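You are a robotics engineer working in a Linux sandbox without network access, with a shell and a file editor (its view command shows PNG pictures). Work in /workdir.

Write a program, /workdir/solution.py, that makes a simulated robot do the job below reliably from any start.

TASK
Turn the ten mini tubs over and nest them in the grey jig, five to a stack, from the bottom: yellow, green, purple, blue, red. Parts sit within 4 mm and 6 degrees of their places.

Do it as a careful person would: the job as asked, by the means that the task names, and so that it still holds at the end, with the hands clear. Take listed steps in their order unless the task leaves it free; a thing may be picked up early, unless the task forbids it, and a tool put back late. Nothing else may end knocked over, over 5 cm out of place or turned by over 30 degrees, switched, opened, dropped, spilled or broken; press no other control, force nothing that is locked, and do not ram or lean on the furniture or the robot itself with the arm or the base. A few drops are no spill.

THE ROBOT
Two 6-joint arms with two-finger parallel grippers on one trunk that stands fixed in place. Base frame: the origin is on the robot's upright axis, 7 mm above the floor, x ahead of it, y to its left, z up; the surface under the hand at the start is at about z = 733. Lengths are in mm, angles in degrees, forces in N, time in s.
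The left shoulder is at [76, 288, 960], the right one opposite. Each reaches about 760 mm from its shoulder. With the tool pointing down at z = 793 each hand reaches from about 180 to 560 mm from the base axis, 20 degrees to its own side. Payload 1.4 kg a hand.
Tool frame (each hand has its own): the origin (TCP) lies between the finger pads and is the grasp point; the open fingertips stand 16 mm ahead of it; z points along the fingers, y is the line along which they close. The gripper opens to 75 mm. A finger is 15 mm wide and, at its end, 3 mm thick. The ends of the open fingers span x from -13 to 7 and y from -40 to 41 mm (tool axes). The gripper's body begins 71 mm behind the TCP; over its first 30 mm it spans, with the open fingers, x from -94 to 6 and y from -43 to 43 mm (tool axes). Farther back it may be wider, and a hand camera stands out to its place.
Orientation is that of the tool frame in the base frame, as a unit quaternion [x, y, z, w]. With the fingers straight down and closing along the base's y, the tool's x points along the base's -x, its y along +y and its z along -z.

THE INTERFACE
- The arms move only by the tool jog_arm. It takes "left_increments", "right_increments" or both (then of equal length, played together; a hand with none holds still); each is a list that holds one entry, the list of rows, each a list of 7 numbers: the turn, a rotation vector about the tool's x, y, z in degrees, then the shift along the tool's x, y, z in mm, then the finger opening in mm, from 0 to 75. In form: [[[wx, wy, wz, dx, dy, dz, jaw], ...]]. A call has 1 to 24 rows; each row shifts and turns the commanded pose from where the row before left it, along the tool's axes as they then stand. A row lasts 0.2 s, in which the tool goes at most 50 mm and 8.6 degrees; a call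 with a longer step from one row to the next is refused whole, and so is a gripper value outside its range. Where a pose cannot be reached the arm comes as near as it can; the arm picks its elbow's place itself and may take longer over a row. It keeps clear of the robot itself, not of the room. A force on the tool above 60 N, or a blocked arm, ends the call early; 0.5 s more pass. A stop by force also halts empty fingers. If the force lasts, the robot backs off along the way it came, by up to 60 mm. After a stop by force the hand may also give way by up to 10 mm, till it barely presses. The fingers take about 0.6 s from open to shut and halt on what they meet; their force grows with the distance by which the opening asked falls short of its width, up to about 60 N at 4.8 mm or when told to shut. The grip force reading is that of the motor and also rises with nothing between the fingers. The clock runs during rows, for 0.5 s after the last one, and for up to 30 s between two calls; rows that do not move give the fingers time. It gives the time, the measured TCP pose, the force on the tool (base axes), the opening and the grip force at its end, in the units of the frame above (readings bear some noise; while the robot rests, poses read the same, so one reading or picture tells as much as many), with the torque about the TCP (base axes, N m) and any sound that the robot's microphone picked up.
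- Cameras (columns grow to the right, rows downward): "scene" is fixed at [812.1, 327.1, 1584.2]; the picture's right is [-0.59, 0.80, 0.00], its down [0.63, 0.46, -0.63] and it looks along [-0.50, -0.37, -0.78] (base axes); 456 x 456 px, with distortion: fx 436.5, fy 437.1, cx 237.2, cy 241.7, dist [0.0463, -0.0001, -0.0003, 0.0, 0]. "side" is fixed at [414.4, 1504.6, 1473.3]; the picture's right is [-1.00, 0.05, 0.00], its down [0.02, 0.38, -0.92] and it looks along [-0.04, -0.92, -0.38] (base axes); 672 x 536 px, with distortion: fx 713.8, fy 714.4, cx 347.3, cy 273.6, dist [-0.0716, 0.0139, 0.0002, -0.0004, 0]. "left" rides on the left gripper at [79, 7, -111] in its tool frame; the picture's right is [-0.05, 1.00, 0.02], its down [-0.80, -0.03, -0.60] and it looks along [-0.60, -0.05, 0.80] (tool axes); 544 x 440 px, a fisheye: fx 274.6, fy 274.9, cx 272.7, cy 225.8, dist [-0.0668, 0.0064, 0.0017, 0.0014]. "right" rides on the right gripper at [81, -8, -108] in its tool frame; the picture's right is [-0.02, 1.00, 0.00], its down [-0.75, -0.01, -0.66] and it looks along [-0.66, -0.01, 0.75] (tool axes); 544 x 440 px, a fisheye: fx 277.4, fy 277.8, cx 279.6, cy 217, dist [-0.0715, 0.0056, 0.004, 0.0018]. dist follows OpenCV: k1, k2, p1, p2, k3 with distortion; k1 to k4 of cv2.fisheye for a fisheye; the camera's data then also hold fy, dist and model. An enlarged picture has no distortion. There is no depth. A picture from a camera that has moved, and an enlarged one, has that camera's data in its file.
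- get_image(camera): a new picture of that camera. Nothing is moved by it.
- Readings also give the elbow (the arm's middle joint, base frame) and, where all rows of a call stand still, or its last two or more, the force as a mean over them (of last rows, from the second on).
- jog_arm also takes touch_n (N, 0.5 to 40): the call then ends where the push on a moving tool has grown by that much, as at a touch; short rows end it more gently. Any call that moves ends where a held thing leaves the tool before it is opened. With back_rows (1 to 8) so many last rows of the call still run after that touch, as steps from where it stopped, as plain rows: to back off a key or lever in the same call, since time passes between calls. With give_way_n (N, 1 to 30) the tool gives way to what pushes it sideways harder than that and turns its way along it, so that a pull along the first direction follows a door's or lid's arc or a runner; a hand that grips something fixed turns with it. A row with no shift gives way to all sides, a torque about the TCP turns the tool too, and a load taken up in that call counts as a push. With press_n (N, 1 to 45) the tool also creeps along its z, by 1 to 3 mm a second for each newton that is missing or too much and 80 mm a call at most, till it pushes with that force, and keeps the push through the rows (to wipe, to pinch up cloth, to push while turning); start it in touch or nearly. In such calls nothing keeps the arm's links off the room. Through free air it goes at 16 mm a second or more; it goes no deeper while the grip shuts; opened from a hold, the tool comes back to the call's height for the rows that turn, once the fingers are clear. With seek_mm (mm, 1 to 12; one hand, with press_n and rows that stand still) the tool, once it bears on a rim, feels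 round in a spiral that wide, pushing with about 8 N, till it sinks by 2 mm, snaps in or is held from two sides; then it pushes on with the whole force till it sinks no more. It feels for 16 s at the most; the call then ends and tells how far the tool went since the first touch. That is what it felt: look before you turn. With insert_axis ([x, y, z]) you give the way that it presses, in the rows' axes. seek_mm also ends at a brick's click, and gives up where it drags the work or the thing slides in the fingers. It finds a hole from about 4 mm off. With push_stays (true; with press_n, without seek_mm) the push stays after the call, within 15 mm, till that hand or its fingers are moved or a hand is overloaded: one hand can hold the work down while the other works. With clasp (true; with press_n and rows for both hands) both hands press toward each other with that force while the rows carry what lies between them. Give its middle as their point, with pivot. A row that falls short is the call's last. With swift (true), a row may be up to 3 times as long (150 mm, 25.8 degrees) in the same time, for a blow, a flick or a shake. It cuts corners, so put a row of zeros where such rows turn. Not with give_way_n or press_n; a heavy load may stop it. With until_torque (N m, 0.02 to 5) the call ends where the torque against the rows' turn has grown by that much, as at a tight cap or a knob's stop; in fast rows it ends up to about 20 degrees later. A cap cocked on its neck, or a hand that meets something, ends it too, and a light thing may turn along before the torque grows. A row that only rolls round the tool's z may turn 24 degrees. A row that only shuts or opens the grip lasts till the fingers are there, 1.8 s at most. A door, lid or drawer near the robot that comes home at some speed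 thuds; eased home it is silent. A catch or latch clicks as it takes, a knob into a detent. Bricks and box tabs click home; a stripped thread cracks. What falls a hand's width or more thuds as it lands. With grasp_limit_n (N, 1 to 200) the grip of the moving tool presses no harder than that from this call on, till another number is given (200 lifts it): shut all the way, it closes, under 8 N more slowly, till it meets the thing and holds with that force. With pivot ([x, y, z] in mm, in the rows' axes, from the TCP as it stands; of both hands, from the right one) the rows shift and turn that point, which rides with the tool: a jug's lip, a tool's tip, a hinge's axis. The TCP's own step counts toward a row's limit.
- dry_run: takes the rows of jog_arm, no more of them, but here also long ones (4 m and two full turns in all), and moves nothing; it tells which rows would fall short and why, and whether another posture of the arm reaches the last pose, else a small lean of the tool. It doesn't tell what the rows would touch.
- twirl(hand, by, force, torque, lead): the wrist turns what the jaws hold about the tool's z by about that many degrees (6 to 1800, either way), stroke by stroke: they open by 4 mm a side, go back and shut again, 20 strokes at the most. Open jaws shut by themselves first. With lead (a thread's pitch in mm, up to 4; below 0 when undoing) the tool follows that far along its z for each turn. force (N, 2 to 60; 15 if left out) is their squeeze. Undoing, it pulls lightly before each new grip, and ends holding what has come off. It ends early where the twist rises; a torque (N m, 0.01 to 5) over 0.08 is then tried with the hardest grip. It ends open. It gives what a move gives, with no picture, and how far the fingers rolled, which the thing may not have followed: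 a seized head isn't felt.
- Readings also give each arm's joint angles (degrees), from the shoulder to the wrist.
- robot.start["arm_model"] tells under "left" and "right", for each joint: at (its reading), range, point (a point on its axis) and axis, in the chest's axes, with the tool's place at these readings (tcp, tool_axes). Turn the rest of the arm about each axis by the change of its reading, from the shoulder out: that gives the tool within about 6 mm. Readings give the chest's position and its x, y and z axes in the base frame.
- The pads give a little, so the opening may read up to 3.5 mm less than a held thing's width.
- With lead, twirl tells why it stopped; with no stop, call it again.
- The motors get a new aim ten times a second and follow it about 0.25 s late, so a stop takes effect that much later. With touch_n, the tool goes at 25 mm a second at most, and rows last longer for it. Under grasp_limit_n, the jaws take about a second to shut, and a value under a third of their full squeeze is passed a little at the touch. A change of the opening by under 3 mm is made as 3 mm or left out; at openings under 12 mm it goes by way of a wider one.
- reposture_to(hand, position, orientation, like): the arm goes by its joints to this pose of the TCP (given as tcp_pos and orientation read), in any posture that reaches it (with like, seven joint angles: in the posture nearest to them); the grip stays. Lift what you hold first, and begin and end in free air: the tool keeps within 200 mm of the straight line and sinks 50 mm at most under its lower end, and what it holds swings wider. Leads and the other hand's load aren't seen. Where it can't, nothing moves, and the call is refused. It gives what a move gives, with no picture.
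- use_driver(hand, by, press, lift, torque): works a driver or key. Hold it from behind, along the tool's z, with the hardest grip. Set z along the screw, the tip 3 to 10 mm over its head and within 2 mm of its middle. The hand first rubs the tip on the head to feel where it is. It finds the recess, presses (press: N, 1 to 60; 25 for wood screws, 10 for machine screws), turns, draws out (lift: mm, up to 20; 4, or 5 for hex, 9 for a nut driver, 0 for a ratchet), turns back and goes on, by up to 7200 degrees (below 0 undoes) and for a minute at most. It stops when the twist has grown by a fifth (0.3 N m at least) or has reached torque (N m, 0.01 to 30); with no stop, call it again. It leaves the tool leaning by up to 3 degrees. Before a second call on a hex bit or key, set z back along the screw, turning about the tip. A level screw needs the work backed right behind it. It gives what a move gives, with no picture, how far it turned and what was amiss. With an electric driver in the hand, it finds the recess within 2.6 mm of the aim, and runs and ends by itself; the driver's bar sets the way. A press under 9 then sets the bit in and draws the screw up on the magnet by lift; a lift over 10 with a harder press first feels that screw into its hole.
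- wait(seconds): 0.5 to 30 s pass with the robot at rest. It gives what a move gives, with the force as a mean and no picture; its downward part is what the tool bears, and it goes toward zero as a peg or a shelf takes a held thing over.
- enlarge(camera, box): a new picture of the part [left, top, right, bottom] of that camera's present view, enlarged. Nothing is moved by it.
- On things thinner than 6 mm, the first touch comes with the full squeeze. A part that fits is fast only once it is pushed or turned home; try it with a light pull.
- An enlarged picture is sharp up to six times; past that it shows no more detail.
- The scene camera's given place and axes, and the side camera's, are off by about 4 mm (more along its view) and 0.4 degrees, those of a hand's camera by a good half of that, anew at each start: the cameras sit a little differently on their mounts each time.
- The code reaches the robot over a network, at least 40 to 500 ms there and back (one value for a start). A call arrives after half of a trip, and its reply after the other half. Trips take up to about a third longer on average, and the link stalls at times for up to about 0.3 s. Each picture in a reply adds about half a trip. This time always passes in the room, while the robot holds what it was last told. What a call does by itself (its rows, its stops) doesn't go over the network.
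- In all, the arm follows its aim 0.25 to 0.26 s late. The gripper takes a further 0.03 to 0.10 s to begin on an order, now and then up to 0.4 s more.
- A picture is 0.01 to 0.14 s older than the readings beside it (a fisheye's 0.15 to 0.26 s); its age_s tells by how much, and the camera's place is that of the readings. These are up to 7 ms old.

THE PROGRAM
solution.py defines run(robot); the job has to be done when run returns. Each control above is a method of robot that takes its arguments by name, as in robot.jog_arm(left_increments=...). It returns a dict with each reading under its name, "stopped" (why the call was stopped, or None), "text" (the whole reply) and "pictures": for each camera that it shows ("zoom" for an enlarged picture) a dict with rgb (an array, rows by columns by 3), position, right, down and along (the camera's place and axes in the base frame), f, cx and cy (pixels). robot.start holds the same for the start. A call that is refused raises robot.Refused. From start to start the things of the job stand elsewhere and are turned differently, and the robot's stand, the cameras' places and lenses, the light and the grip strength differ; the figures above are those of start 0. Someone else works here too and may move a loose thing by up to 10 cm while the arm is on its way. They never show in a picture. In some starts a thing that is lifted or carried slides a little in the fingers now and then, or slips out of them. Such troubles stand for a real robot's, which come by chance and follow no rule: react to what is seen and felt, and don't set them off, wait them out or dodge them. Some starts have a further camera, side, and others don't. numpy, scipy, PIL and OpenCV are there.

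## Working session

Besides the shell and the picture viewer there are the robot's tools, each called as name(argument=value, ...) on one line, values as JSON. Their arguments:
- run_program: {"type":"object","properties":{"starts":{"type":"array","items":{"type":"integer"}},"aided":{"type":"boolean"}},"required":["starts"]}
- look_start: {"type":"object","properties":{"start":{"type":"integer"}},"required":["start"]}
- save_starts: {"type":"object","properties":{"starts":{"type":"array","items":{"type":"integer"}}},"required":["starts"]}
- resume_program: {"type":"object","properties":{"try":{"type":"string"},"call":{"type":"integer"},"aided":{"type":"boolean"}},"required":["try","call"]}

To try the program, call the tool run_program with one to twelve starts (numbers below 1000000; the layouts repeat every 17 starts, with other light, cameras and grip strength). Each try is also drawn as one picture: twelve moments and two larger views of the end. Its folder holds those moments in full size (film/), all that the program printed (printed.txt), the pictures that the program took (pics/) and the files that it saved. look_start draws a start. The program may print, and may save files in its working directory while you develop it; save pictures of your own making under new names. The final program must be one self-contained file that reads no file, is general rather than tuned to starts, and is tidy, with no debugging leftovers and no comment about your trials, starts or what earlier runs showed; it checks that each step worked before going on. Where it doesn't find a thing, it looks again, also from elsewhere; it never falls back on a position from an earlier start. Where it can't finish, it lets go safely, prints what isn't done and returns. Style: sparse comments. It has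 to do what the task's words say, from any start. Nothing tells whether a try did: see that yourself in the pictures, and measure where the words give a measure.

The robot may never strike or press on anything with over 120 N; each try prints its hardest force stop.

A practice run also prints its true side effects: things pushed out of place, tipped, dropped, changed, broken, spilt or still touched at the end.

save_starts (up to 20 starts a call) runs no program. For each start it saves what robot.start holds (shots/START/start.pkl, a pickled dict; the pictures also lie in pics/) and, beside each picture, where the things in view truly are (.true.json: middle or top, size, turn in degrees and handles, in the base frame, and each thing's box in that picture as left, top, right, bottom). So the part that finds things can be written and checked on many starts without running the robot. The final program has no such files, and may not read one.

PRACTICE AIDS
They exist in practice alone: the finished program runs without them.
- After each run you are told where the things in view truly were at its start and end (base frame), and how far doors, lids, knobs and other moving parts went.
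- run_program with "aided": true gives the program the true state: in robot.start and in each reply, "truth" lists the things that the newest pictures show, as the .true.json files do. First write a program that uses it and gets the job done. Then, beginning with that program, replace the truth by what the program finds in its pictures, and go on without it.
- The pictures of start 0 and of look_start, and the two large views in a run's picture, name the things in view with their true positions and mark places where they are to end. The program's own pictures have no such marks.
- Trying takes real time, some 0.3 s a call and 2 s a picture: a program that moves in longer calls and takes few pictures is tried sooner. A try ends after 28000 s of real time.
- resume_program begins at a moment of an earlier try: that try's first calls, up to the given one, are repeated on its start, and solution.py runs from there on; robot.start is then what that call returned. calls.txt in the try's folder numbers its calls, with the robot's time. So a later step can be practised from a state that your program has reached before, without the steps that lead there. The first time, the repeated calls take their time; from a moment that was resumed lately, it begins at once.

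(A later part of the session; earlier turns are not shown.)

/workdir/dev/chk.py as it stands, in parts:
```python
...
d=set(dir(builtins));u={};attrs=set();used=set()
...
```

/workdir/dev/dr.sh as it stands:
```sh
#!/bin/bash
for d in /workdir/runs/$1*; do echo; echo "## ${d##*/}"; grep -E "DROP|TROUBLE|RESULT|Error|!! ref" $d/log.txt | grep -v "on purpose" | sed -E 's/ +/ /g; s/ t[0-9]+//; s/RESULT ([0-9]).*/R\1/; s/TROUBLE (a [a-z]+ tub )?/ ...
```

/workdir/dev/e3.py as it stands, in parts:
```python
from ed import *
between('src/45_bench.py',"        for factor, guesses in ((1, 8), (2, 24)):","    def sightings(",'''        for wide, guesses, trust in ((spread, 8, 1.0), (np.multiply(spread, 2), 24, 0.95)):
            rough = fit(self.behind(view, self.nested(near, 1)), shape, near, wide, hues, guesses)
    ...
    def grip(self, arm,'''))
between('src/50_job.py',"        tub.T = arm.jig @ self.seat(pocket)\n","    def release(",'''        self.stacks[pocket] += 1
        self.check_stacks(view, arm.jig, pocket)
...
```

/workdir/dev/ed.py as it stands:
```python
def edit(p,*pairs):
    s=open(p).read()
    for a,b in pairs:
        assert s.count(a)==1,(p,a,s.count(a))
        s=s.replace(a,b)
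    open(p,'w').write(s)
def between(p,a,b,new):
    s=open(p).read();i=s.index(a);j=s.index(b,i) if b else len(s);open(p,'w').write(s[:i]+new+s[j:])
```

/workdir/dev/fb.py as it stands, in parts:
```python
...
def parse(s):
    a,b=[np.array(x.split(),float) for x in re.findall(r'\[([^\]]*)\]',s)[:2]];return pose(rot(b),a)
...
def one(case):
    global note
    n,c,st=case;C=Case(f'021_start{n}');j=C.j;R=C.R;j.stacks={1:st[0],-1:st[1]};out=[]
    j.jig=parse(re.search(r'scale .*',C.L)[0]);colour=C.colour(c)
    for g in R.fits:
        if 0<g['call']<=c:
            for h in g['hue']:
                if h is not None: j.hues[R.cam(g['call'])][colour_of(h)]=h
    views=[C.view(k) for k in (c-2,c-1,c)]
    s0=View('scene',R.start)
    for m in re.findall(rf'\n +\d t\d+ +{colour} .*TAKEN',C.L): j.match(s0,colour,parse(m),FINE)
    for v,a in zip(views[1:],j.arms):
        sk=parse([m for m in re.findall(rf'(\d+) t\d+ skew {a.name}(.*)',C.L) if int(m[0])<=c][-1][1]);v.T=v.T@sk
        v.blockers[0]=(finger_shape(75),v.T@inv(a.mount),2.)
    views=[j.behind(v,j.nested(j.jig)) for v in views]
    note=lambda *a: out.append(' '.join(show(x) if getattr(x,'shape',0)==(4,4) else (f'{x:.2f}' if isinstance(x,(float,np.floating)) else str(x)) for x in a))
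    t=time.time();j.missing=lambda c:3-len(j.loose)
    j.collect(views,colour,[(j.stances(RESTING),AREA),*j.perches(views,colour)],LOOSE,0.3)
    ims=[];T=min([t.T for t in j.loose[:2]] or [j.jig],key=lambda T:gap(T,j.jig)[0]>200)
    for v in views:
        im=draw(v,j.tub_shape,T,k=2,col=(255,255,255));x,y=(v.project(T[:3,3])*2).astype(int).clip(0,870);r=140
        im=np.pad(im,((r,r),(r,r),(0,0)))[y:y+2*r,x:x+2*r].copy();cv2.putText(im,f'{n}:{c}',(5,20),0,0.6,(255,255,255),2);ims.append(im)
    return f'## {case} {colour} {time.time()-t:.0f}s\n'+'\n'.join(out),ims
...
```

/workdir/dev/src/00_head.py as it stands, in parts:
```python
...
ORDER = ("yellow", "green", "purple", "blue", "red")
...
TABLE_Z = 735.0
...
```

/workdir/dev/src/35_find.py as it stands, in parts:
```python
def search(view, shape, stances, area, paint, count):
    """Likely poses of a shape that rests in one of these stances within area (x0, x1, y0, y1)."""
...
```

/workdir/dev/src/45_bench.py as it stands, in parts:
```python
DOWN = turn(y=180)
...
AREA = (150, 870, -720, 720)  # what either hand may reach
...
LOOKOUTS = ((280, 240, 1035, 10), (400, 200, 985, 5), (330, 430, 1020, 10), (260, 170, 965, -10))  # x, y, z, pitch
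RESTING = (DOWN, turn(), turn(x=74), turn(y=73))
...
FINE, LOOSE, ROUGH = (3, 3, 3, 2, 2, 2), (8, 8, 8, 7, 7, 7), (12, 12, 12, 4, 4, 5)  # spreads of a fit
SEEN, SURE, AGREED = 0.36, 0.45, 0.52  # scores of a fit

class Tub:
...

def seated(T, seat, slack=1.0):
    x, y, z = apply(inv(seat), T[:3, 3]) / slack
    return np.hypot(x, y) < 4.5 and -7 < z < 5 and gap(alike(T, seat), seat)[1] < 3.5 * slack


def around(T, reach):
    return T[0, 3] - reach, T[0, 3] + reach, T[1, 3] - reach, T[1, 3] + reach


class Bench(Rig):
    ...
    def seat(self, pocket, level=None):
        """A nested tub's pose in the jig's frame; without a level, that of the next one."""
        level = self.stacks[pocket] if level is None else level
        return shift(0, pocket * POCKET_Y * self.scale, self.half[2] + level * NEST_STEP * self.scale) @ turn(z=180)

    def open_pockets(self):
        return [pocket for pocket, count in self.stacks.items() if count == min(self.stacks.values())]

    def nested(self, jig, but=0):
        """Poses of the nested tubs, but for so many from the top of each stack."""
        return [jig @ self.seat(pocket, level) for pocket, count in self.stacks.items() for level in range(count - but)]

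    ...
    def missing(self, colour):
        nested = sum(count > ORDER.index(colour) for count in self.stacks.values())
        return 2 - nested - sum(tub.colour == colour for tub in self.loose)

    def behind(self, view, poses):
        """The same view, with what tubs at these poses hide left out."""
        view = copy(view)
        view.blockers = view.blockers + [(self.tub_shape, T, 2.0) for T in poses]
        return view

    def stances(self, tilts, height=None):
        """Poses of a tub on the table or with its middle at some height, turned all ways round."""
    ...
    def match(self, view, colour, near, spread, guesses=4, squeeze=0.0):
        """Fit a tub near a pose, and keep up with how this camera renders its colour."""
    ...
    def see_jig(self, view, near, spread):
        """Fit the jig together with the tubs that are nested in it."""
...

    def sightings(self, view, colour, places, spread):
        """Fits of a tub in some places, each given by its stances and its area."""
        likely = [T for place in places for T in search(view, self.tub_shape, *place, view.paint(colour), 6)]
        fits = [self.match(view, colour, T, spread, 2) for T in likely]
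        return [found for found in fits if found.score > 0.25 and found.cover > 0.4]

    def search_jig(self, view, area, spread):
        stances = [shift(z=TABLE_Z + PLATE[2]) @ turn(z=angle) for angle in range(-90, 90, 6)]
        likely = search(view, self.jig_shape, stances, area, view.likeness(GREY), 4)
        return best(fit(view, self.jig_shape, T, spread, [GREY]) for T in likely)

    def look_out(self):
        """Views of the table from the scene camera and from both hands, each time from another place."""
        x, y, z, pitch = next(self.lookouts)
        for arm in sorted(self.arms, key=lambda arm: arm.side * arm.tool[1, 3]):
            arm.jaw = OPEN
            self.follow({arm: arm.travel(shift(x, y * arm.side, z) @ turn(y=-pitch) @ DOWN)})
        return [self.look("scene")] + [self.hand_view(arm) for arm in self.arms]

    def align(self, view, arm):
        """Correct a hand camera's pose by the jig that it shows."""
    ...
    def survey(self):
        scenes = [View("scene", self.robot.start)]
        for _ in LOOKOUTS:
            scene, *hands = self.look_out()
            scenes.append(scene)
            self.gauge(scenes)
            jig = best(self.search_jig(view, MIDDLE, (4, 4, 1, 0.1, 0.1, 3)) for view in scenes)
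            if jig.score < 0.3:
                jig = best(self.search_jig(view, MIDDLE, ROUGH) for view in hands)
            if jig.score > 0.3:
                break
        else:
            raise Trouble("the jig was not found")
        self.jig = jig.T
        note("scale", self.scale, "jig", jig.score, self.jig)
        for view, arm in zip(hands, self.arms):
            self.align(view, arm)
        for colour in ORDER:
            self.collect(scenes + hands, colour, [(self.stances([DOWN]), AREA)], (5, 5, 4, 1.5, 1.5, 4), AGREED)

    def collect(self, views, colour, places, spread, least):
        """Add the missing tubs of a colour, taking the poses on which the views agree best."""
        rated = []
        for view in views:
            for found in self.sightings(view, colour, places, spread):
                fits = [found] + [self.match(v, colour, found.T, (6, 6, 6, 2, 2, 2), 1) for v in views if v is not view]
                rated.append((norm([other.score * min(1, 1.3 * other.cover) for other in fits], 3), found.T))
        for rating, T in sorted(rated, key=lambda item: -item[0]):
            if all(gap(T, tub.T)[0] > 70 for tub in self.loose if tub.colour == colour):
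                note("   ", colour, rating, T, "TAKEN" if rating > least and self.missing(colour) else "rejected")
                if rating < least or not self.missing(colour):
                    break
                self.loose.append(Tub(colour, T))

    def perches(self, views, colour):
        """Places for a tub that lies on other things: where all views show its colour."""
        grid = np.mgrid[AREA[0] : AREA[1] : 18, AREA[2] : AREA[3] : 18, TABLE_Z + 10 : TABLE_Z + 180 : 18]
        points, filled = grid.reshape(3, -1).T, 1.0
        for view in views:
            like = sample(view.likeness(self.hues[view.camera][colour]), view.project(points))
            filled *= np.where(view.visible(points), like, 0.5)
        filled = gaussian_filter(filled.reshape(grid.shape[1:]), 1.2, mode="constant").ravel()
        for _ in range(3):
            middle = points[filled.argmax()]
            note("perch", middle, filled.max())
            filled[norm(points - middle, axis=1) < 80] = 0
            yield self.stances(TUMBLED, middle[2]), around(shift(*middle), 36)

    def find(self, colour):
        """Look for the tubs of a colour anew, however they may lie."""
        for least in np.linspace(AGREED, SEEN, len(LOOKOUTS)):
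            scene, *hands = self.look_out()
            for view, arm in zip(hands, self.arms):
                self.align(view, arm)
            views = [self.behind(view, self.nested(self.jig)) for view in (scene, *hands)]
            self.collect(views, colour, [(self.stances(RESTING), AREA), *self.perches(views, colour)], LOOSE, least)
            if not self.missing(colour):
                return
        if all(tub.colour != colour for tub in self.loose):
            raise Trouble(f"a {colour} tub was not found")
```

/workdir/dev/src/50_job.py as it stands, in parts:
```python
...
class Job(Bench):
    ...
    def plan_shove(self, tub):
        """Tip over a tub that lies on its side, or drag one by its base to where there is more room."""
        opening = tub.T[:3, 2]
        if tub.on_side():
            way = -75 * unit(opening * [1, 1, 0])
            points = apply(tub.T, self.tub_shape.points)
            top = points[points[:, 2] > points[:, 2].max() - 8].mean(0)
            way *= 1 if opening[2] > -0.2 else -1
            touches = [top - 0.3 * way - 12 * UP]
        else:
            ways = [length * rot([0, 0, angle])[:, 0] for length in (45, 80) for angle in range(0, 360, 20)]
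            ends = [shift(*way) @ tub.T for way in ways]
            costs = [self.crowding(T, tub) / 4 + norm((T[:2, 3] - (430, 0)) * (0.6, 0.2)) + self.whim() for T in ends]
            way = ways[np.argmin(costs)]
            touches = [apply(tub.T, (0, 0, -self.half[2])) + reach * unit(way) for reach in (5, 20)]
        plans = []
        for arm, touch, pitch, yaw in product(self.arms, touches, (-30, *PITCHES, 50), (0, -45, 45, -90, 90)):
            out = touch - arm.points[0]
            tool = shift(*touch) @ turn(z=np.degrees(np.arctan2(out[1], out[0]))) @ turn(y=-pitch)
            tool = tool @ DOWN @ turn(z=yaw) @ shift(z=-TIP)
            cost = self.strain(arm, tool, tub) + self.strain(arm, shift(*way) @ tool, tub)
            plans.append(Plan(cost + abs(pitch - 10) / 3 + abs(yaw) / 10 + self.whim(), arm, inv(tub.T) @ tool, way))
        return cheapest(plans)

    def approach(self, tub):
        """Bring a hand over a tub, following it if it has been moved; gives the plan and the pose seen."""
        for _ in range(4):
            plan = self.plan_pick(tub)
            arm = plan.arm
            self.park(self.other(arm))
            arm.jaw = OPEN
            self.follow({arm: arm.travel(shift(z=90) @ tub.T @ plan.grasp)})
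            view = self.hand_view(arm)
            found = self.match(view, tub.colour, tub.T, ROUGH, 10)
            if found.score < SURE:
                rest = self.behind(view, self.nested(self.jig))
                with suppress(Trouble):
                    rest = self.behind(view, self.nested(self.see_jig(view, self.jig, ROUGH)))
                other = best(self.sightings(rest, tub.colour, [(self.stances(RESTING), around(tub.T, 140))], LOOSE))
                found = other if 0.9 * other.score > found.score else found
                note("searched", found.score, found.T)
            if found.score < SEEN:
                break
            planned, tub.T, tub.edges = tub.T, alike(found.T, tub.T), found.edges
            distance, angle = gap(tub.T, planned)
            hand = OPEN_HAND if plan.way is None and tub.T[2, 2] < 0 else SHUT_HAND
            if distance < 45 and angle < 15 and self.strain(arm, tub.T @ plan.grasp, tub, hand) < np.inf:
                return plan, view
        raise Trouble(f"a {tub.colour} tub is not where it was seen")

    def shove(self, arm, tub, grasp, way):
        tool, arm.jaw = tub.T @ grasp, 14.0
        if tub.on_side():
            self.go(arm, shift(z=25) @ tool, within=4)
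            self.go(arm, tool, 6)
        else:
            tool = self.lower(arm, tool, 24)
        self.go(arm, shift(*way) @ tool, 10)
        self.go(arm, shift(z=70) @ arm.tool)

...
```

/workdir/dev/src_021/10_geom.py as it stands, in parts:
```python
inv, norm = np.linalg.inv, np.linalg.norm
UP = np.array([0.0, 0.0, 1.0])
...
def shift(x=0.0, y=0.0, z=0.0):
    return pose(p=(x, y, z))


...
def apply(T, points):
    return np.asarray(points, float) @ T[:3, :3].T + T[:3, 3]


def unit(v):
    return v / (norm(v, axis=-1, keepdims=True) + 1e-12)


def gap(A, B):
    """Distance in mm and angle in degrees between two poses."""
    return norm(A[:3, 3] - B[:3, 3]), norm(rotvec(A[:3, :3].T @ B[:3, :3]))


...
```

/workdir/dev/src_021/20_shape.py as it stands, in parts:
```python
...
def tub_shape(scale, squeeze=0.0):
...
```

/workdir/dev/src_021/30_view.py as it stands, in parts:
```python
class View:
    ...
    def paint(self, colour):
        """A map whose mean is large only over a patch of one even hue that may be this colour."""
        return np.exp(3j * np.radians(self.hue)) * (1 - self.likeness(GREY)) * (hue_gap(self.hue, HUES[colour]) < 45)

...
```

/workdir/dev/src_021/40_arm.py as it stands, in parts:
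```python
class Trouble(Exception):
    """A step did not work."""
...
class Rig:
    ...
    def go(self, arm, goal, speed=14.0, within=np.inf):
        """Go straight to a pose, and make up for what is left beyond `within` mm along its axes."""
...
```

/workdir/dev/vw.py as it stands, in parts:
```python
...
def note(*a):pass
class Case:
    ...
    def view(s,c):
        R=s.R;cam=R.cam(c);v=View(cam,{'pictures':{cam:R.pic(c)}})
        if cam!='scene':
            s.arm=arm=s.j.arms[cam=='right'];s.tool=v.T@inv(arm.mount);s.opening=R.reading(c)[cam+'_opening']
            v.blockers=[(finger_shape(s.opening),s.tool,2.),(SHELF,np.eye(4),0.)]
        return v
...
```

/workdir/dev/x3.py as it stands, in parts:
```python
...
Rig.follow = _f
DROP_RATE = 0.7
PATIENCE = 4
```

View /workdir/pics/m.png

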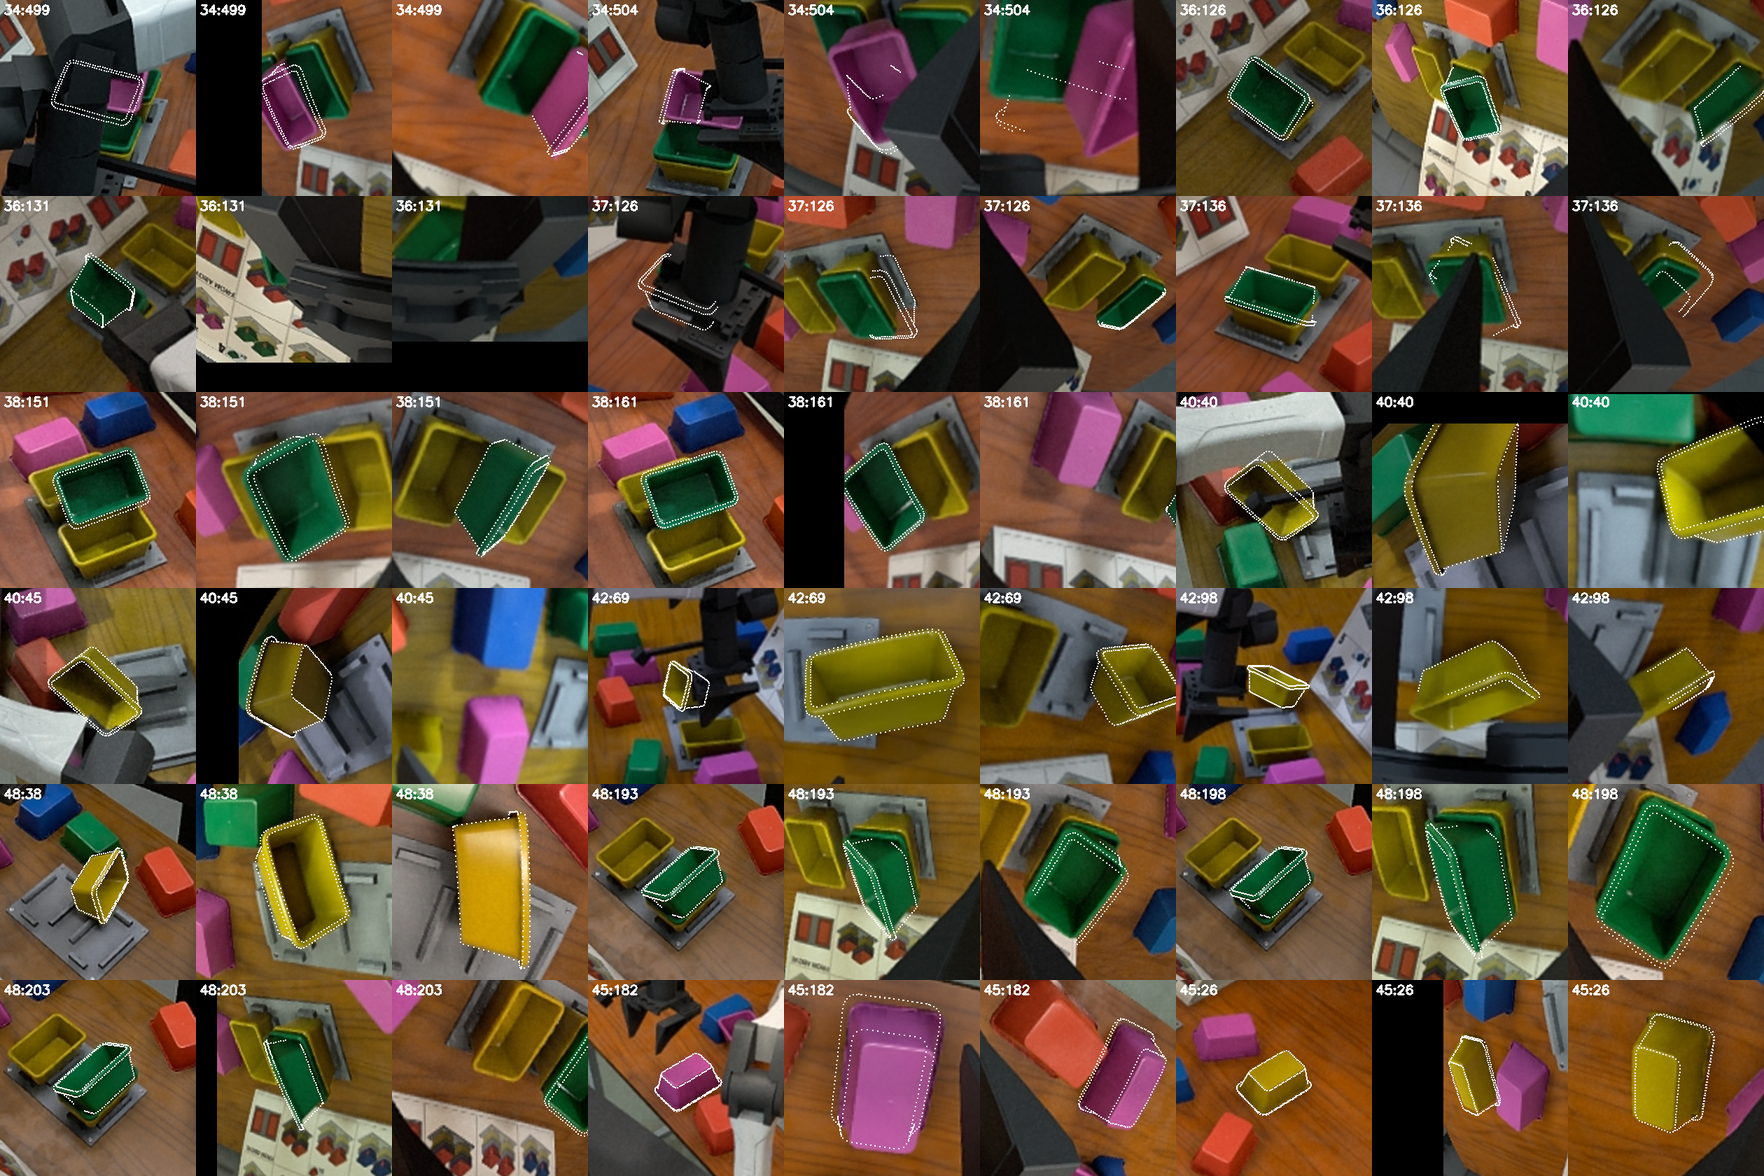

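```bash
cd /workdir/dev; cat > e.py <<'EOF'
from ed import *
p='src/45_bench.py'
between(p,'    def sightings','    def search_jig','''    def sightings(self, view, colour, places, spread, likely=()):
        """Fits of a tub near some likely poses, and in places that are each given by stances and an area."""
        searched = [T for place in places for T in search(view, self.tub_shape, *place, view.paint(colour), 6)]
        fits = [self.match(view, colour, T, spread, 2) for T in searched]
        fits += [self.match(view, colour, T, spread, 10) for T in likely]
        return [found for found in fits if found.score > 0.25 and found.cover > 0.4]

    def plausible(self, T):
        """From 1 for a tub that rests on something to 0 for one that floats or is sunk in."""
        points = apply(T, self.tub_shape.points)
        room = self.room(points, None)
        clear = min(points[:, 2].min() - TABLE_Z, max(room, 0) if T[2, 2] > 0.5 else room)
        return np.exp(-((max(abs(clear) - 8, 0) / 30) ** 2))

''')
edit(p,('def seated','''def merit(found):
    """A fit's score, lessened where much of the thing is hidden."""
    return found.score * min(1, 1.3 * found.cover)


def seated'''),
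('def collect(self, views, colour, places, spread, least):','def collect(self, views, colour, least, places, spread, likely=()):'),
('self.sightings(view, colour, places, spread)','self.sightings(view, colour, places, spread, likely)'),
('norm([other.score * min(1, 1.3 * other.cover) for other in fits], 3), found.T','norm([merit(other) for other in fits], 3) * self.plausible(found.T), found.T'),
('colour, [(self.stances([DOWN]), AREA)], (5, 5, 4, 1.5, 1.5, 4), AGREED)','colour, AGREED, [(self.stances([DOWN]), AREA)], (5, 5, 4, 1.5, 1.5, 4))'),
('''            self.collect(views, colour, [(self.stances(RESTING), AREA), *self.perches(views, colour)], LOOSE, least)
''','''            places = [(self.stances(RESTING), AREA), *self.perches(views, colour)]
            seats = [self.jig @ self.seat(pocket) for pocket in self.open_pockets()]
            self.collect(views, colour, least, places, LOOSE, seats)
'''),
('''    def search_jig''','''    def spot(self, view, tub):
        """Fit a tub in a view from above it, or search for it nearby."""
        found = self.match(view, tub.colour, tub.T, ROUGH, 10)
        if found.score > SURE:
            return found
        jig = self.jig
        with suppress(Trouble):
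            jig = self.see_jig(view, jig, ROUGH)
        places, likely = [(self.stances(RESTING), around(tub.T, 140))], (tub.T, jig @ inv(self.jig) @ tub.T)
        others = self.sightings(self.behind(view, self.nested(jig)), tub.colour, places, LOOSE, likely)
        other = max(others, key=merit, default=found)
        note("searched", found.score, merit(other), other.T)
        return other._replace(edges=other.edges * other.cover) if 0.9 * merit(other) > merit(found) else found

    def search_jig'''))
p='src/50_job.py'
between(p,'            found = self.match(view, tub.colour, tub.T, ROUGH, 10)','            if found.score < SEEN','''            found = self.spot(view, tub)
''')
between(p,'            way = -75','        else:\n            ways','''            ahead = unit(opening * [1, 1, 0]) * (-1 if opening[2] > -0.2 else 1)
            points = apply(tub.T, self.tub_shape.points)
            top = points[points[:, 2] > points[:, 2].max() - 8].mean(0)
            way, touches = 80 * ahead + 28 * UP, [top - 28 * ahead - 28 * UP]
''')
edit(p,('self.go(arm, shift(z=25) @ tool, within=4)','self.go(arm, shift(z=40) @ tool, within=4)'))
edit('fb.py',('j.collect(views,colour,[(j.stances(RESTING),AREA),*j.perches(views,colour)],LOOSE,0.3)','''j.loose=[Tub(m[0],parse(m[1])) for m in re.findall(r'\\n +\\d t\\d+ +(\\w+) [\\d.]+ (.*)TAKEN',C.L) if ORDER.index(m[0])>ORDER.index(colour)];k=len(j.loose);j.missing=lambda c:k+3-len(j.loose)
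    j.collect(views,colour,0.3,[(j.stances(RESTING),AREA),*j.perches(views,colour)],LOOSE,[j.jig@j.seat(p) for p in j.open_pockets()]);j.loose=j.loose[k:]'''))
EOF
python3 e.py; ./build.sh; time python3 fb.py | grep -v perch
```

```text
1322 ../solution.py
unused []
## (34, 499, (2, 2)) purple 15s
    purple 0.83 [257.  145.9 762.6] [177.9  -3.8  -0.6] TAKEN
    purple 0.62 [401.3 -78.6 817.7] [ -0.2  36.1 163.3] TAKEN
    purple 0.28 [ 457.2 -220.   779.8] [-11.6 175.1  -3.1] rejected
## (34, 504, (2, 2)) purple 16s
    purple 0.97 [256.9 148.1 764.8] [178.   -3.2  -0.7] TAKEN
    purple 0.47 [ 404.2 -133.3  818.4] [ 24.9 -45.6 111.3] TAKEN
    purple 0.43 [395.  -34.1 870.6] [-120.1  -82.6  -33.6] TAKEN
    purple 0.29 [ 451.7 -203.4  753.3] [-129.4  122.6    5.2] rejected
## (36, 126, (1, 1)) green 15s
    green 0.67 [577.1 -43.9 809.8] [-33.7   3.7 -12.7] TAKEN
    green 0.55 [526.4 313.1 772.8] [ -35.9 -174.4   -2.6] TAKEN
    green 0.31 [626.  -13.9 765.7] [-21.2  16.5 115.5] TAKEN
    green 0.30 [ 635.2 -121.1  766.4] [76.9 -6.4  2.7] rejected
## (36, 131, (1, 1)) green 13s
    green 0.65 [538.2 299.6 756.4] [ 36.7 174.4  -0.6] TAKEN
    green 0.41 [588.4 -44.1 837.4] [ 22.6 -78.9 105.9] TAKEN
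    green 0.30 [565.5  -2.1 890.1] [ 44.9 -76.6  79.2] rejected
## (37, 126, (1, 1)) green 12s
    green 0.78 [427.7 426.2 765.8] [ -8.2 179.1  -0.1] TAKEN
    green 0.70 [550.1  81.8 780.5] [   0.     0.6 -179.8] TAKEN
## (37, 136, (1, 1)) green 19s
    green 0.94 [429.2 424.  762.3] [ -7.6 179.    1.5] TAKEN
    green 0.60 [548.4  79.9 780.6] [  2.8   3.3 179. ] TAKEN
## (38, 151, (1, 1)) green 15s
    green 0.84 [375.1   3.6 809.3] [-39.    1.5  -4.2] TAKEN
    green 0.80 [251.9 379.5 761.3] [ -26.7 -175.9   -4.3] TAKEN
    green 0.52 [343.7 -58.3 767.6] [ 12.5  84.7 152.6] TAKEN
    green 0.16 [415.9  50.  763.6] [ 69.5 -29.9  -9.5] rejected
## (38, 161, (1, 1)) green 15s
    green 0.76 [372.6  -2.9 814.3] [  1.9  59.2 164. ] TAKEN
    green 0.59 [399.3  51.  861.2] [ -16.6 -130.7   69.5] TAKEN
    green 0.50 [343.6 -57.5 768.2] [ 12.1  84.6 152.5] TAKEN
    green 0.27 [415.9 -92.9 771.1] [  29.8  -95.8 -139.9] rejected
## (40, 40, (0, 0)) yellow 33s
    yellow 0.71 [320.3  45.4 800.2] [ 18.1 -88.  101.2] TAKEN
    yellow 0.65 [ 565.  -265.9  763.4] [  -0.3 -179.8    1.8] TAKEN
    yellow 0.42 [ 604.7 -129.7  798.1] [-10.6  63.6  15.8] TAKEN
    yellow 0.32 [584.8 -44.3 774.7] [48.1 64.  94.1] rejected
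## (40, 45, (0, 0)) yellow 33s
    yellow 0.67 [320.3  44.  800.2] [ 17.4 -88.7 100.6] TAKEN
    yellow 0.60 [ 561.2 -266.7  766.2] [179.5   0.7  -0.6] TAKEN
    yellow 0.50 [ 604.9 -129.4  798.3] [-10.6  63.4  14.8] TAKEN
    yellow 0.27 [ 772.7 -278.2  773.5] [59.3 72.1 80.6] rejected
## (42, 69, (0, 1)) yellow 38s
    yellow 0.80 [433.3 170.6 777.5] [ 47.7 -57.7 -57.8] TAKEN
    yellow 0.49 [454.5  -8.4 791.6] [ -11.6 -158.9   37.3] TAKEN
    yellow 0.41 [394.5  48.9 863.4] [ -94.4   40.9 -112.7] TAKEN
    yellow 0.39 [463.3 412.8 788.4] [-44.   67.5  52.2] rejected
## (42, 98, (0, 1)) yellow 39s
    yellow 0.65 [484.  196.7 773.7] [ 12.6  26.2 126.3] TAKEN
    yellow 0.52 [455.1 -27.6 795.7] [143.8  -0.1   2.1] TAKEN
    yellow 0.44 [223.1 515.6 761.6] [ 2.8  7.  90.8] TAKEN
    yellow 0.40 [221.7 442.5 786.1] [-52.3  64.4  85.3] rejected
## (48, 38, (0, 0)) yellow 22s
    yellow 0.92 [388.9 -78.9 779.4] [  18.7 -107.  -143. ] TAKEN
    yellow 0.74 [ 409.9 -453.4  766.9] [ 12.1 178.3  -1.9] TAKEN
    yellow 0.30 [250.6 -96.3 766.4] [ 50.6 -67.  -91.7] rejected
## (48, 193, (1, 2)) green 17s
    green 0.79 [470.4 -25.6 818.9] [ -6.9 -54.2 158.8] TAKEN
    green 0.38 [517.6  10.7 768.7] [  8.5  95.1 127.9] TAKEN
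    green 0.27 [508.6 -68.7 767.1] [  1.1 107.1 132.1] rejected
## (48, 198, (1, 2)) green 10s
    green 0.84 [470.1 -25.8 818. ] [ -7.2 -54.4 159. ] TAKEN
## (48, 203, (1, 2)) green 10s
    green 0.79 [470.6 -25.6 818.9] [ -7.1 -54.3 158.8] TAKEN
    green 0.51 [511.   65.6 765.6] [ -3.7  15.8 159.4] TAKEN
    green 0.30 [500.4 -65.8 769.3] [77.8 -5.5  7.9] TAKEN
## (45, 182, (2, 2)) purple 22s
    purple 1.03 [347.5 187.9 768.3] [-177.4   10.4   -2.4] TAKEN
    purple 0.53 [311.2 137.3 816.6] [  -5.8 -137.4 -115.1] TAKEN
    purple 0.44 [540.3 203.6 758.7] [-0.6  2.5 68.7] TAKEN
    purple 0.38 [311.3  80.5 862.4] [  73.5 -131.5   38.7] rejected
## (45, 26, (0, 0)) yellow 26s
    yellow 0.94 [ 515.6 -421.7  763.3] [-178.6   21.6   -2.7] TAKEN
    yellow 0.57 [575.6  92.9 765.3] [ -2.3   2.  104.9] TAKEN
real	3m14.121s
user	6m14.733s
sys	0m0.942s
```

View /workdir/pics/m.png

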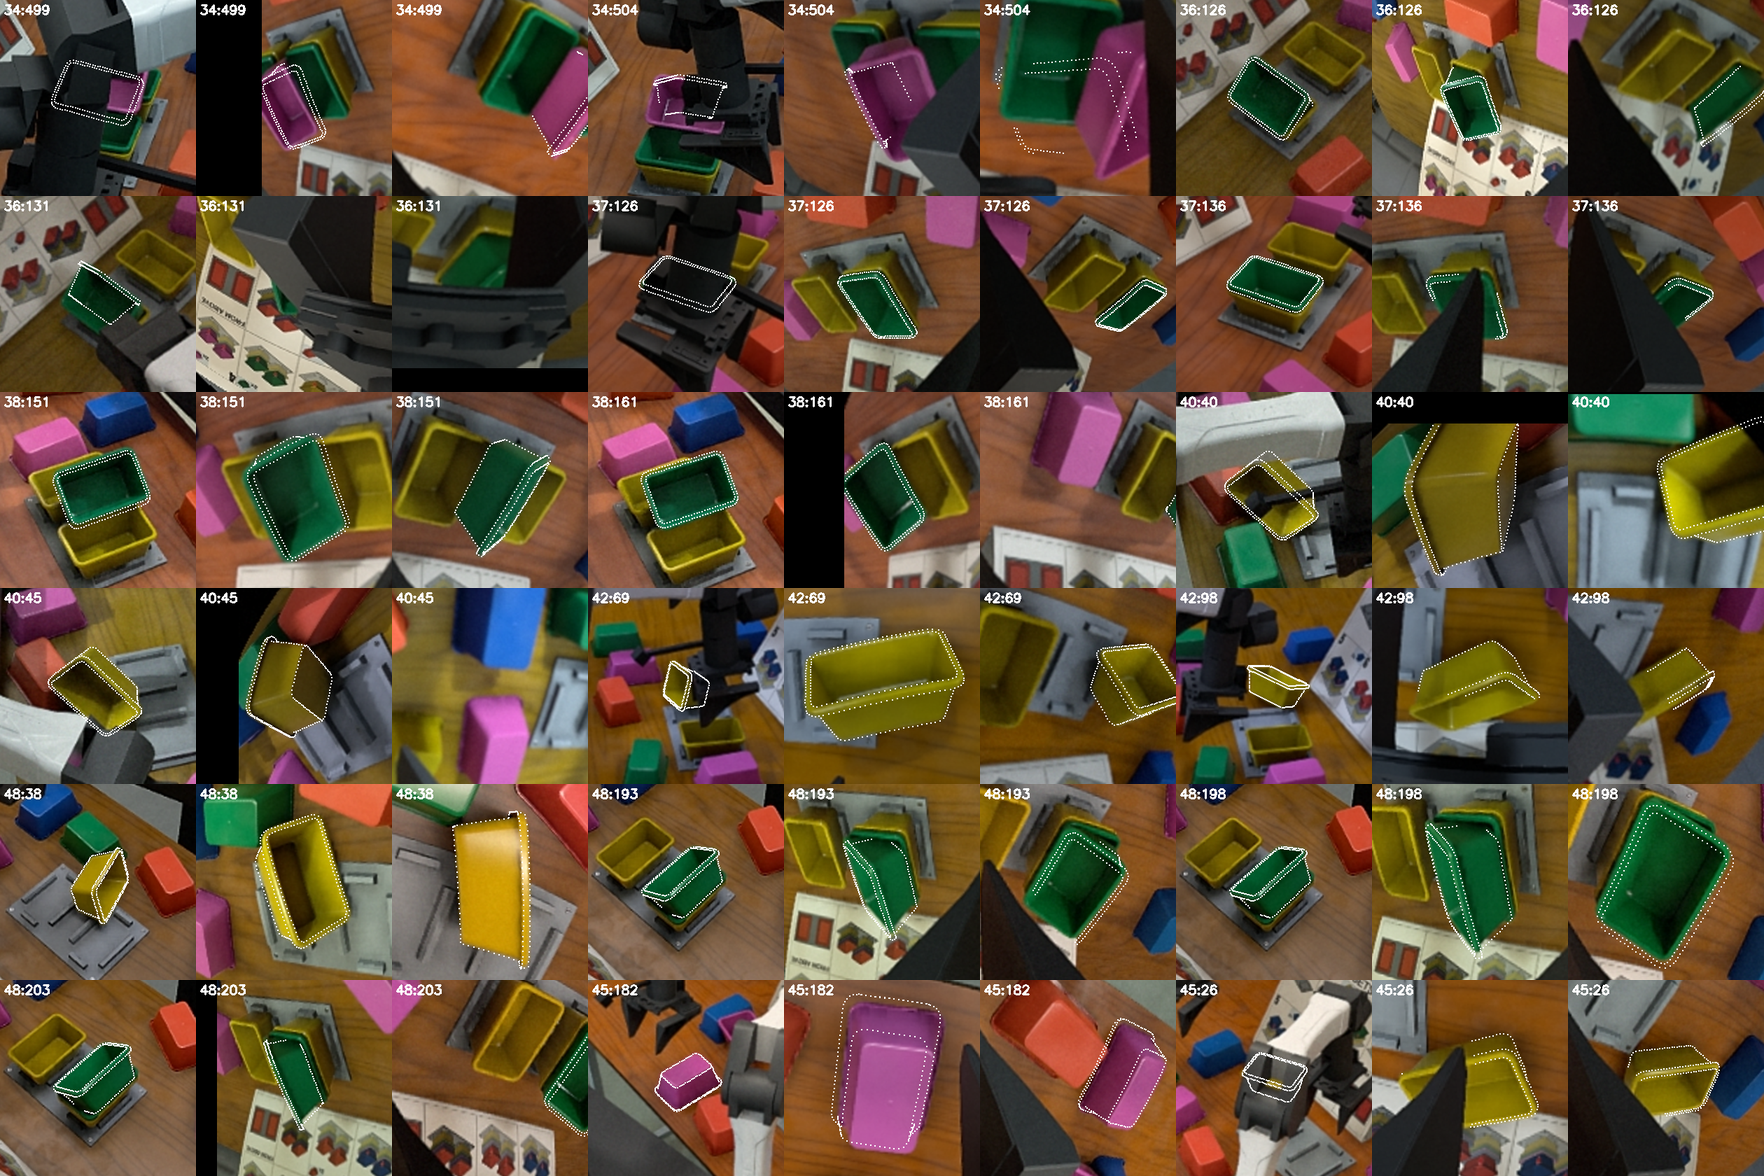

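```bash
cd /workdir/dev; cat > e.py <<'EOF'
from ed import *
p='src/45_bench.py'
between(p,'            self.collect(scenes + hands','    def perches','''            places = [(self.stances([DOWN]), AREA)]
            self.adopt(colour, self.candidates(scenes + hands, colour, places, (5, 5, 4, 1.5, 1.5, 4)), AGREED)

    def candidates(self, views, colour, places, spread, likely=()):
        """Poses of tubs of a colour, each with a rating of how well the views agree on it."""
        for view in views:
            for found in self.sightings(view, colour, places, spread, likely):
                others = [self.match(v, colour, found.T, (6, 6, 6, 2, 2, 2), 1) for v in views if v is not view]
                yield norm([merit(one) for one in (found, *others)], 3) * self.plausible(found.T), found.T

    def adopt(self, colour, candidates, least):
        for rating, T in sorted(candidates, key=lambda item: -item[0]):
            apart = all(gap(T, tub.T)[0] > 70 for tub in self.loose if tub.colour == colour)
            if apart and rating > 0.42: note("   ", colour, rating, T, "TAKEN" if rating > least and self.missing(colour) else "rejected")
            if apart and rating > least and self.missing(colour):
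                self.loose.append(Tub(colour, T))

''')
between(p,'    def find(self',None,'''    def find(self, colour):
        """Look for the missing tubs of a colour, however they may lie."""
        candidates = []
        for _ in LOOKOUTS:
            scene, *hands = self.look_out()
            for view, arm in zip(hands, self.arms):
                self.align(view, arm)
            views = [self.behind(view, self.nested(self.jig)) for view in (scene, *hands)]
            places = [(self.stances(RESTING), AREA), *self.perches(views, colour)]
            seats = [self.jig @ self.seat(pocket) for pocket in self.open_pockets()]
            candidates += self.candidates(views, colour, places, LOOSE, seats)
            self.adopt(colour, candidates, CERTAIN)
            if not self.missing(colour):
                return
        self.adopt(colour, candidates, SEEN)
        if all(tub.colour != colour for tub in self.loose):
            raise Trouble(f"a {colour} tub was not found")
''')
edit(p,('SEEN, SURE, AGREED = 0.36, 0.45, 0.52','SEEN, SURE, AGREED, CERTAIN = 0.36, 0.45, 0.52, 0.6'))
edit('x3.py',('PATIENCE = 4','PATIENCE = 6'),('DROP_RATE = 0.7','DROP_RATE = 0.5'))
EOF
python3 e.py; ./build.sh dev x3.py
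```

```text
1350 ../solution.py
unused []
```

run_program(starts=[34,36,38,40,42,45,48,49])

```text
start 34: the program ran to its end; ended at 859 s after 275 calls; force stops 0; side effects: none; picture: runs/022_start34/film.png
truly, at the start (base frame, mm): 
truly, at the end (base frame, mm): 
Not done: 9 of the ten tubs are not nested (a yellow tub does not sit in its seat).

start 36: the program ran to its end; ended at 901 s after 287 calls; force stops 0; side effects: none; picture: runs/022_start36/film.png
truly, at the start (base frame, mm): 
truly, at the end (base frame, mm): 
Not done: 8 of the ten tubs are not nested (a yellow tub is not where it was seen).

start 38: the program ran to its end; ended at 1153 s after 453 calls; force stops 0; side effects: none; picture: runs/022_start38/film.png
truly, at the start (base frame, mm): mini tub middle [459.0, 199.0, 757.0], turned -16.0 degrees; mini tub middle [460.0, -316.0, 757.0], turned -10.0 degrees; mini tub middle [243.0, -46.0, 757.0], turned -87.0 degrees; mini tub middle [255.0, 382.0, 757.0], turned -18.0 degrees; mini tub middle [286.0, 243.0, 757.0], turned 13.0 degrees; mini tub middle [389.0, -176.0, 757.0], turned -1.0 degrees; mini tub middle [241.0, -195.0, 757.0], turned -3.0 degrees; mini tub middle [484.0, 363.0, 757.0], turned -9.0 degrees; mini tub middle [238.0, 105.0, 757.0], turned -95.0 degrees; mini tub middle [285.0, -375.0, 757.0], turned -24.0 degrees; leaflet middle [661.0, -13.0, 873.0], turned -94.0 degrees
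truly, at the end (base frame, mm): mini tub middle [400.0, 68.0, 763.0], turned 176.0 degrees; mini tub middle [390.0, -54.0, 763.0], turned -3.0 degrees; mini tub middle [400.0, 68.0, 774.0], turned 176.0 degrees; mini tub middle [390.0, -54.0, 774.0], turned -3.0 degrees; mini tub middle [400.0, 68.0, 786.0], turned -4.0 degrees; mini tub middle [390.0, -54.0, 786.0], turned 177.0 degrees; mini tub middle [390.0, -54.0, 798.0], turned -3.0 degrees; mini tub middle [400.0, 68.0, 797.0], turned -4.0 degrees; mini tub middle [390.0, -54.0, 809.0], turned -3.0 degrees; mini tub middle [400.0, 68.0, 809.0], turned -4.0 degrees

start 40: the program ran to its end; ended at 866 s after 319 calls; force stops 0; side effects: none; picture: runs/022_start40/film.png
truly, at the start (base frame, mm): mini tub middle [437.0, 274.0, 762.0], turned 27.0 degrees; mini tub middle [571.0, -267.0, 762.0], turned 0.0 degrees; mini tub middle [284.0, -69.0, 762.0], turned -76.0 degrees; mini tub middle [224.0, 370.0, 762.0], turned 12.0 degrees; mini tub middle [236.0, 254.0, 762.0], turned 20.0 degrees; mini tub middle [519.0, -141.0, 762.0], turned 16.0 degrees; mini tub middle [329.0, -214.0, 762.0], turned 10.0 degrees; mini tub middle [452.0, 409.0, 762.0], turned 24.0 degrees; mini tub middle [245.0, 101.0, 762.0], turned -60.0 degrees; mini tub middle [359.0, -379.0, 762.0], turned 39.0 degrees
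truly, at the end (base frame, mm): 
Not done: 6 of the ten tubs are not nested (a green tub could not be gripped where it lay).

start 42: the program ran to its end; ended at 1256 s after 525 calls; force stops 0; side effects: none; picture: runs/022_start42/film.png
truly, at the start (base frame, mm): 
truly, at the end (base frame, mm): mini tub middle [453.0, -35.0, 781.0], turned 0.0 degrees; mini tub middle [453.0, 85.0, 781.0], turned 0.0 degrees; mini tub middle [453.0, 85.0, 793.0], turned 180.0 degrees; mini tub middle [453.0, -35.0, 792.0], turned 0.0 degrees; mini tub middle [453.0, -35.0, 804.0], turned 0.0 degrees; mini tub middle [453.0, 85.0, 804.0], turned 180.0 degrees; mini tub middle [453.0, 85.0, 815.0], turned 0.0 degrees; mini tub middle [453.0, -35.0, 815.0], turned 0.0 degrees; mini tub middle [453.0, -35.0, 827.0], turned 0.0 degrees; mini tub middle [453.0, 85.0, 827.0], turned 0.0 degrees

start 45: the program ran to its end; ended at 1219 s after 449 calls; force stops 0; side effects: mini blue2 was dropped, not set down; picture: runs/022_start45/film.png
truly, at the start (base frame, mm): 
truly, at the end (base frame, mm): 
Not done: 3 of the ten tubs are not nested (a blue tub could not be gripped where it lay).

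start 48: the program ran to its end; ended at 985 s after 407 calls; force stops 0; side effects: none; picture: runs/022_start48/film.png
truly, at the start (base frame, mm): 
truly, at the end (base frame, mm): mini tub middle [442.0, -145.0, 770.0], turned -13.0 degrees; mini tub middle [471.0, -29.0, 770.0], turned -14.0 degrees; mini tub middle [471.0, -29.0, 782.0], turned 166.0 degrees; mini tub middle [442.0, -145.0, 782.0], turned -13.0 degrees; mini tub middle [471.0, -29.0, 793.0], turned -14.0 degrees; mini tub middle [442.0, -145.0, 793.0], turned -13.0 degrees; mini tub middle [442.0, -145.0, 804.0], turned -13.0 degrees; mini tub middle [471.0, -29.0, 804.0], turned -14.0 degrees; mini tub middle [442.0, -145.0, 815.0], turned 167.0 degrees; mini tub middle [471.0, -29.0, 816.0], turned 166.0 degrees

start 49: the program ran to its end; ended at 1002 s after 436 calls; force stops 0; side effects: none; picture: runs/022_start49/film.png
truly, at the start (base frame, mm): 
truly, at the end (base frame, mm): mini tub middle [560.0, -8.0, 774.0], turned 11.0 degrees; mini tub middle [536.0, 120.0, 774.0], turned 10.0 degrees; mini tub middle [536.0, 120.0, 786.0], turned 10.0 degrees; mini tub middle [560.0, -8.0, 786.0], turned 11.0 degrees; mini tub middle [560.0, -8.0, 798.0], turned 11.0 degrees; mini tub middle [536.0, 120.0, 798.0], turned 10.0 degrees; mini tub middle [560.0, -8.0, 811.0], turned 11.0 degrees; mini tub middle [536.0, 120.0, 811.0], turned 10.0 degrees; mini tub middle [559.0, -8.0, 823.0], turned 11.0 degrees; mini tub middle [536.0, 120.0, 823.0], turned 10.0 degrees
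```

```bash
cd /workdir/dev; ./dr.sh 022
```

```text
## 022_start34
 45 R0; 78 R0; 88 shoved;
130 DROP green rim [449 -51 939];163 shoved;180 shoved;210 shoved;240 shoved;261 unseated;
## 022_start36

 27 DROP yellow rim [552 -172 898]; 56 R0; 87 R0;
109 DROP green rim [594 -73 973];140 R1;
162 DROP green rim [609 5 968];185 shoved;212 R1;212 unseated;218 something holds the left hand back;233 shoved;267 unseated;283 not seen;
## 022_start38

 15 DROP yellow base [516 18 982]; 49 R0;
 61 DROP yellow base [459 -313 937];102 R0;115 shoved;154 R1;185 R1;
194 DROP purple base [478 -23 964];225 R2;257 R2;
277 DROP blue rim [458 0 960];305 R3;
330 DROP blue rim [404 18 1053];359 R3;363 not expected;
383 DROP red base [376 43 936];424 R4;452 R4;
## 022_start40

 26 DROP yellow rim [442 8 921]; 58 R0; 91 R0;120 R1;149 R1;179 R2;
199 DROP purple rim [458 14 994];227 shoved;242 shoved;259 shoved;274 shoved;292 unseated;315 shoved;
## 022_start42
 40 R0; 72 R0;
 96 DROP green rim [479 13 936];125 R1;
148 DROP green rim [472 29 997];186 R1;
209 DROP purple rim [436 -11 1027];240 R2;
251 DROP purple base [345 268 890];292 R2;323 R3;
332 DROP blue base [610 359 913];347 not expected;360 not expected;377 shoved;421 R3;
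433 DROP red base [307 111 938];473 R4;
483 DROP red base [408 -275 911];524 R4;
## 022_start45

 16 DROP yellow base [572 18 973]; 45 R0; 78 R0;108 R1;136 R1;
145 DROP purple base [518 -18 1019];189 R2;206 R2;
218 DROP blue base [403 -241 936];257 R3;
268 DROP blue base [505 25 1014];303 shoved;335 shoved;361 not seen;387 not seen;413 not seen;445 shoved;
## 022_start48
 40 R0; 76 R0;
 88 DROP green base [410 -2 973];116 R1;143 R1;
152 DROP purple base [528 -189 938];181 R2;
191 DROP purple base [484 7 982];224 R2;
234 DROP blue base [371 -173 921];261 shoved;287 R3;
297 DROP blue base [607 55 982];338 R3;368 R4;
377 DROP red base [436 0 1026];406 R4;
## 022_start49
 34 R0; 69 R0;
 94 DROP green rim [530 109 908];122 R1;153 R1;183 R2;
203 DROP purple rim [526 20 995];223 misgrip;250 R2;
270 DROP blue rim [463 3 1029];299 R3;332 R3;
342 DROP red base [399 92 943];385 R4;395 stopped in row 6 (right hand): the held thing left the tool; the commanded pose is now the measured one;435 R4;
```

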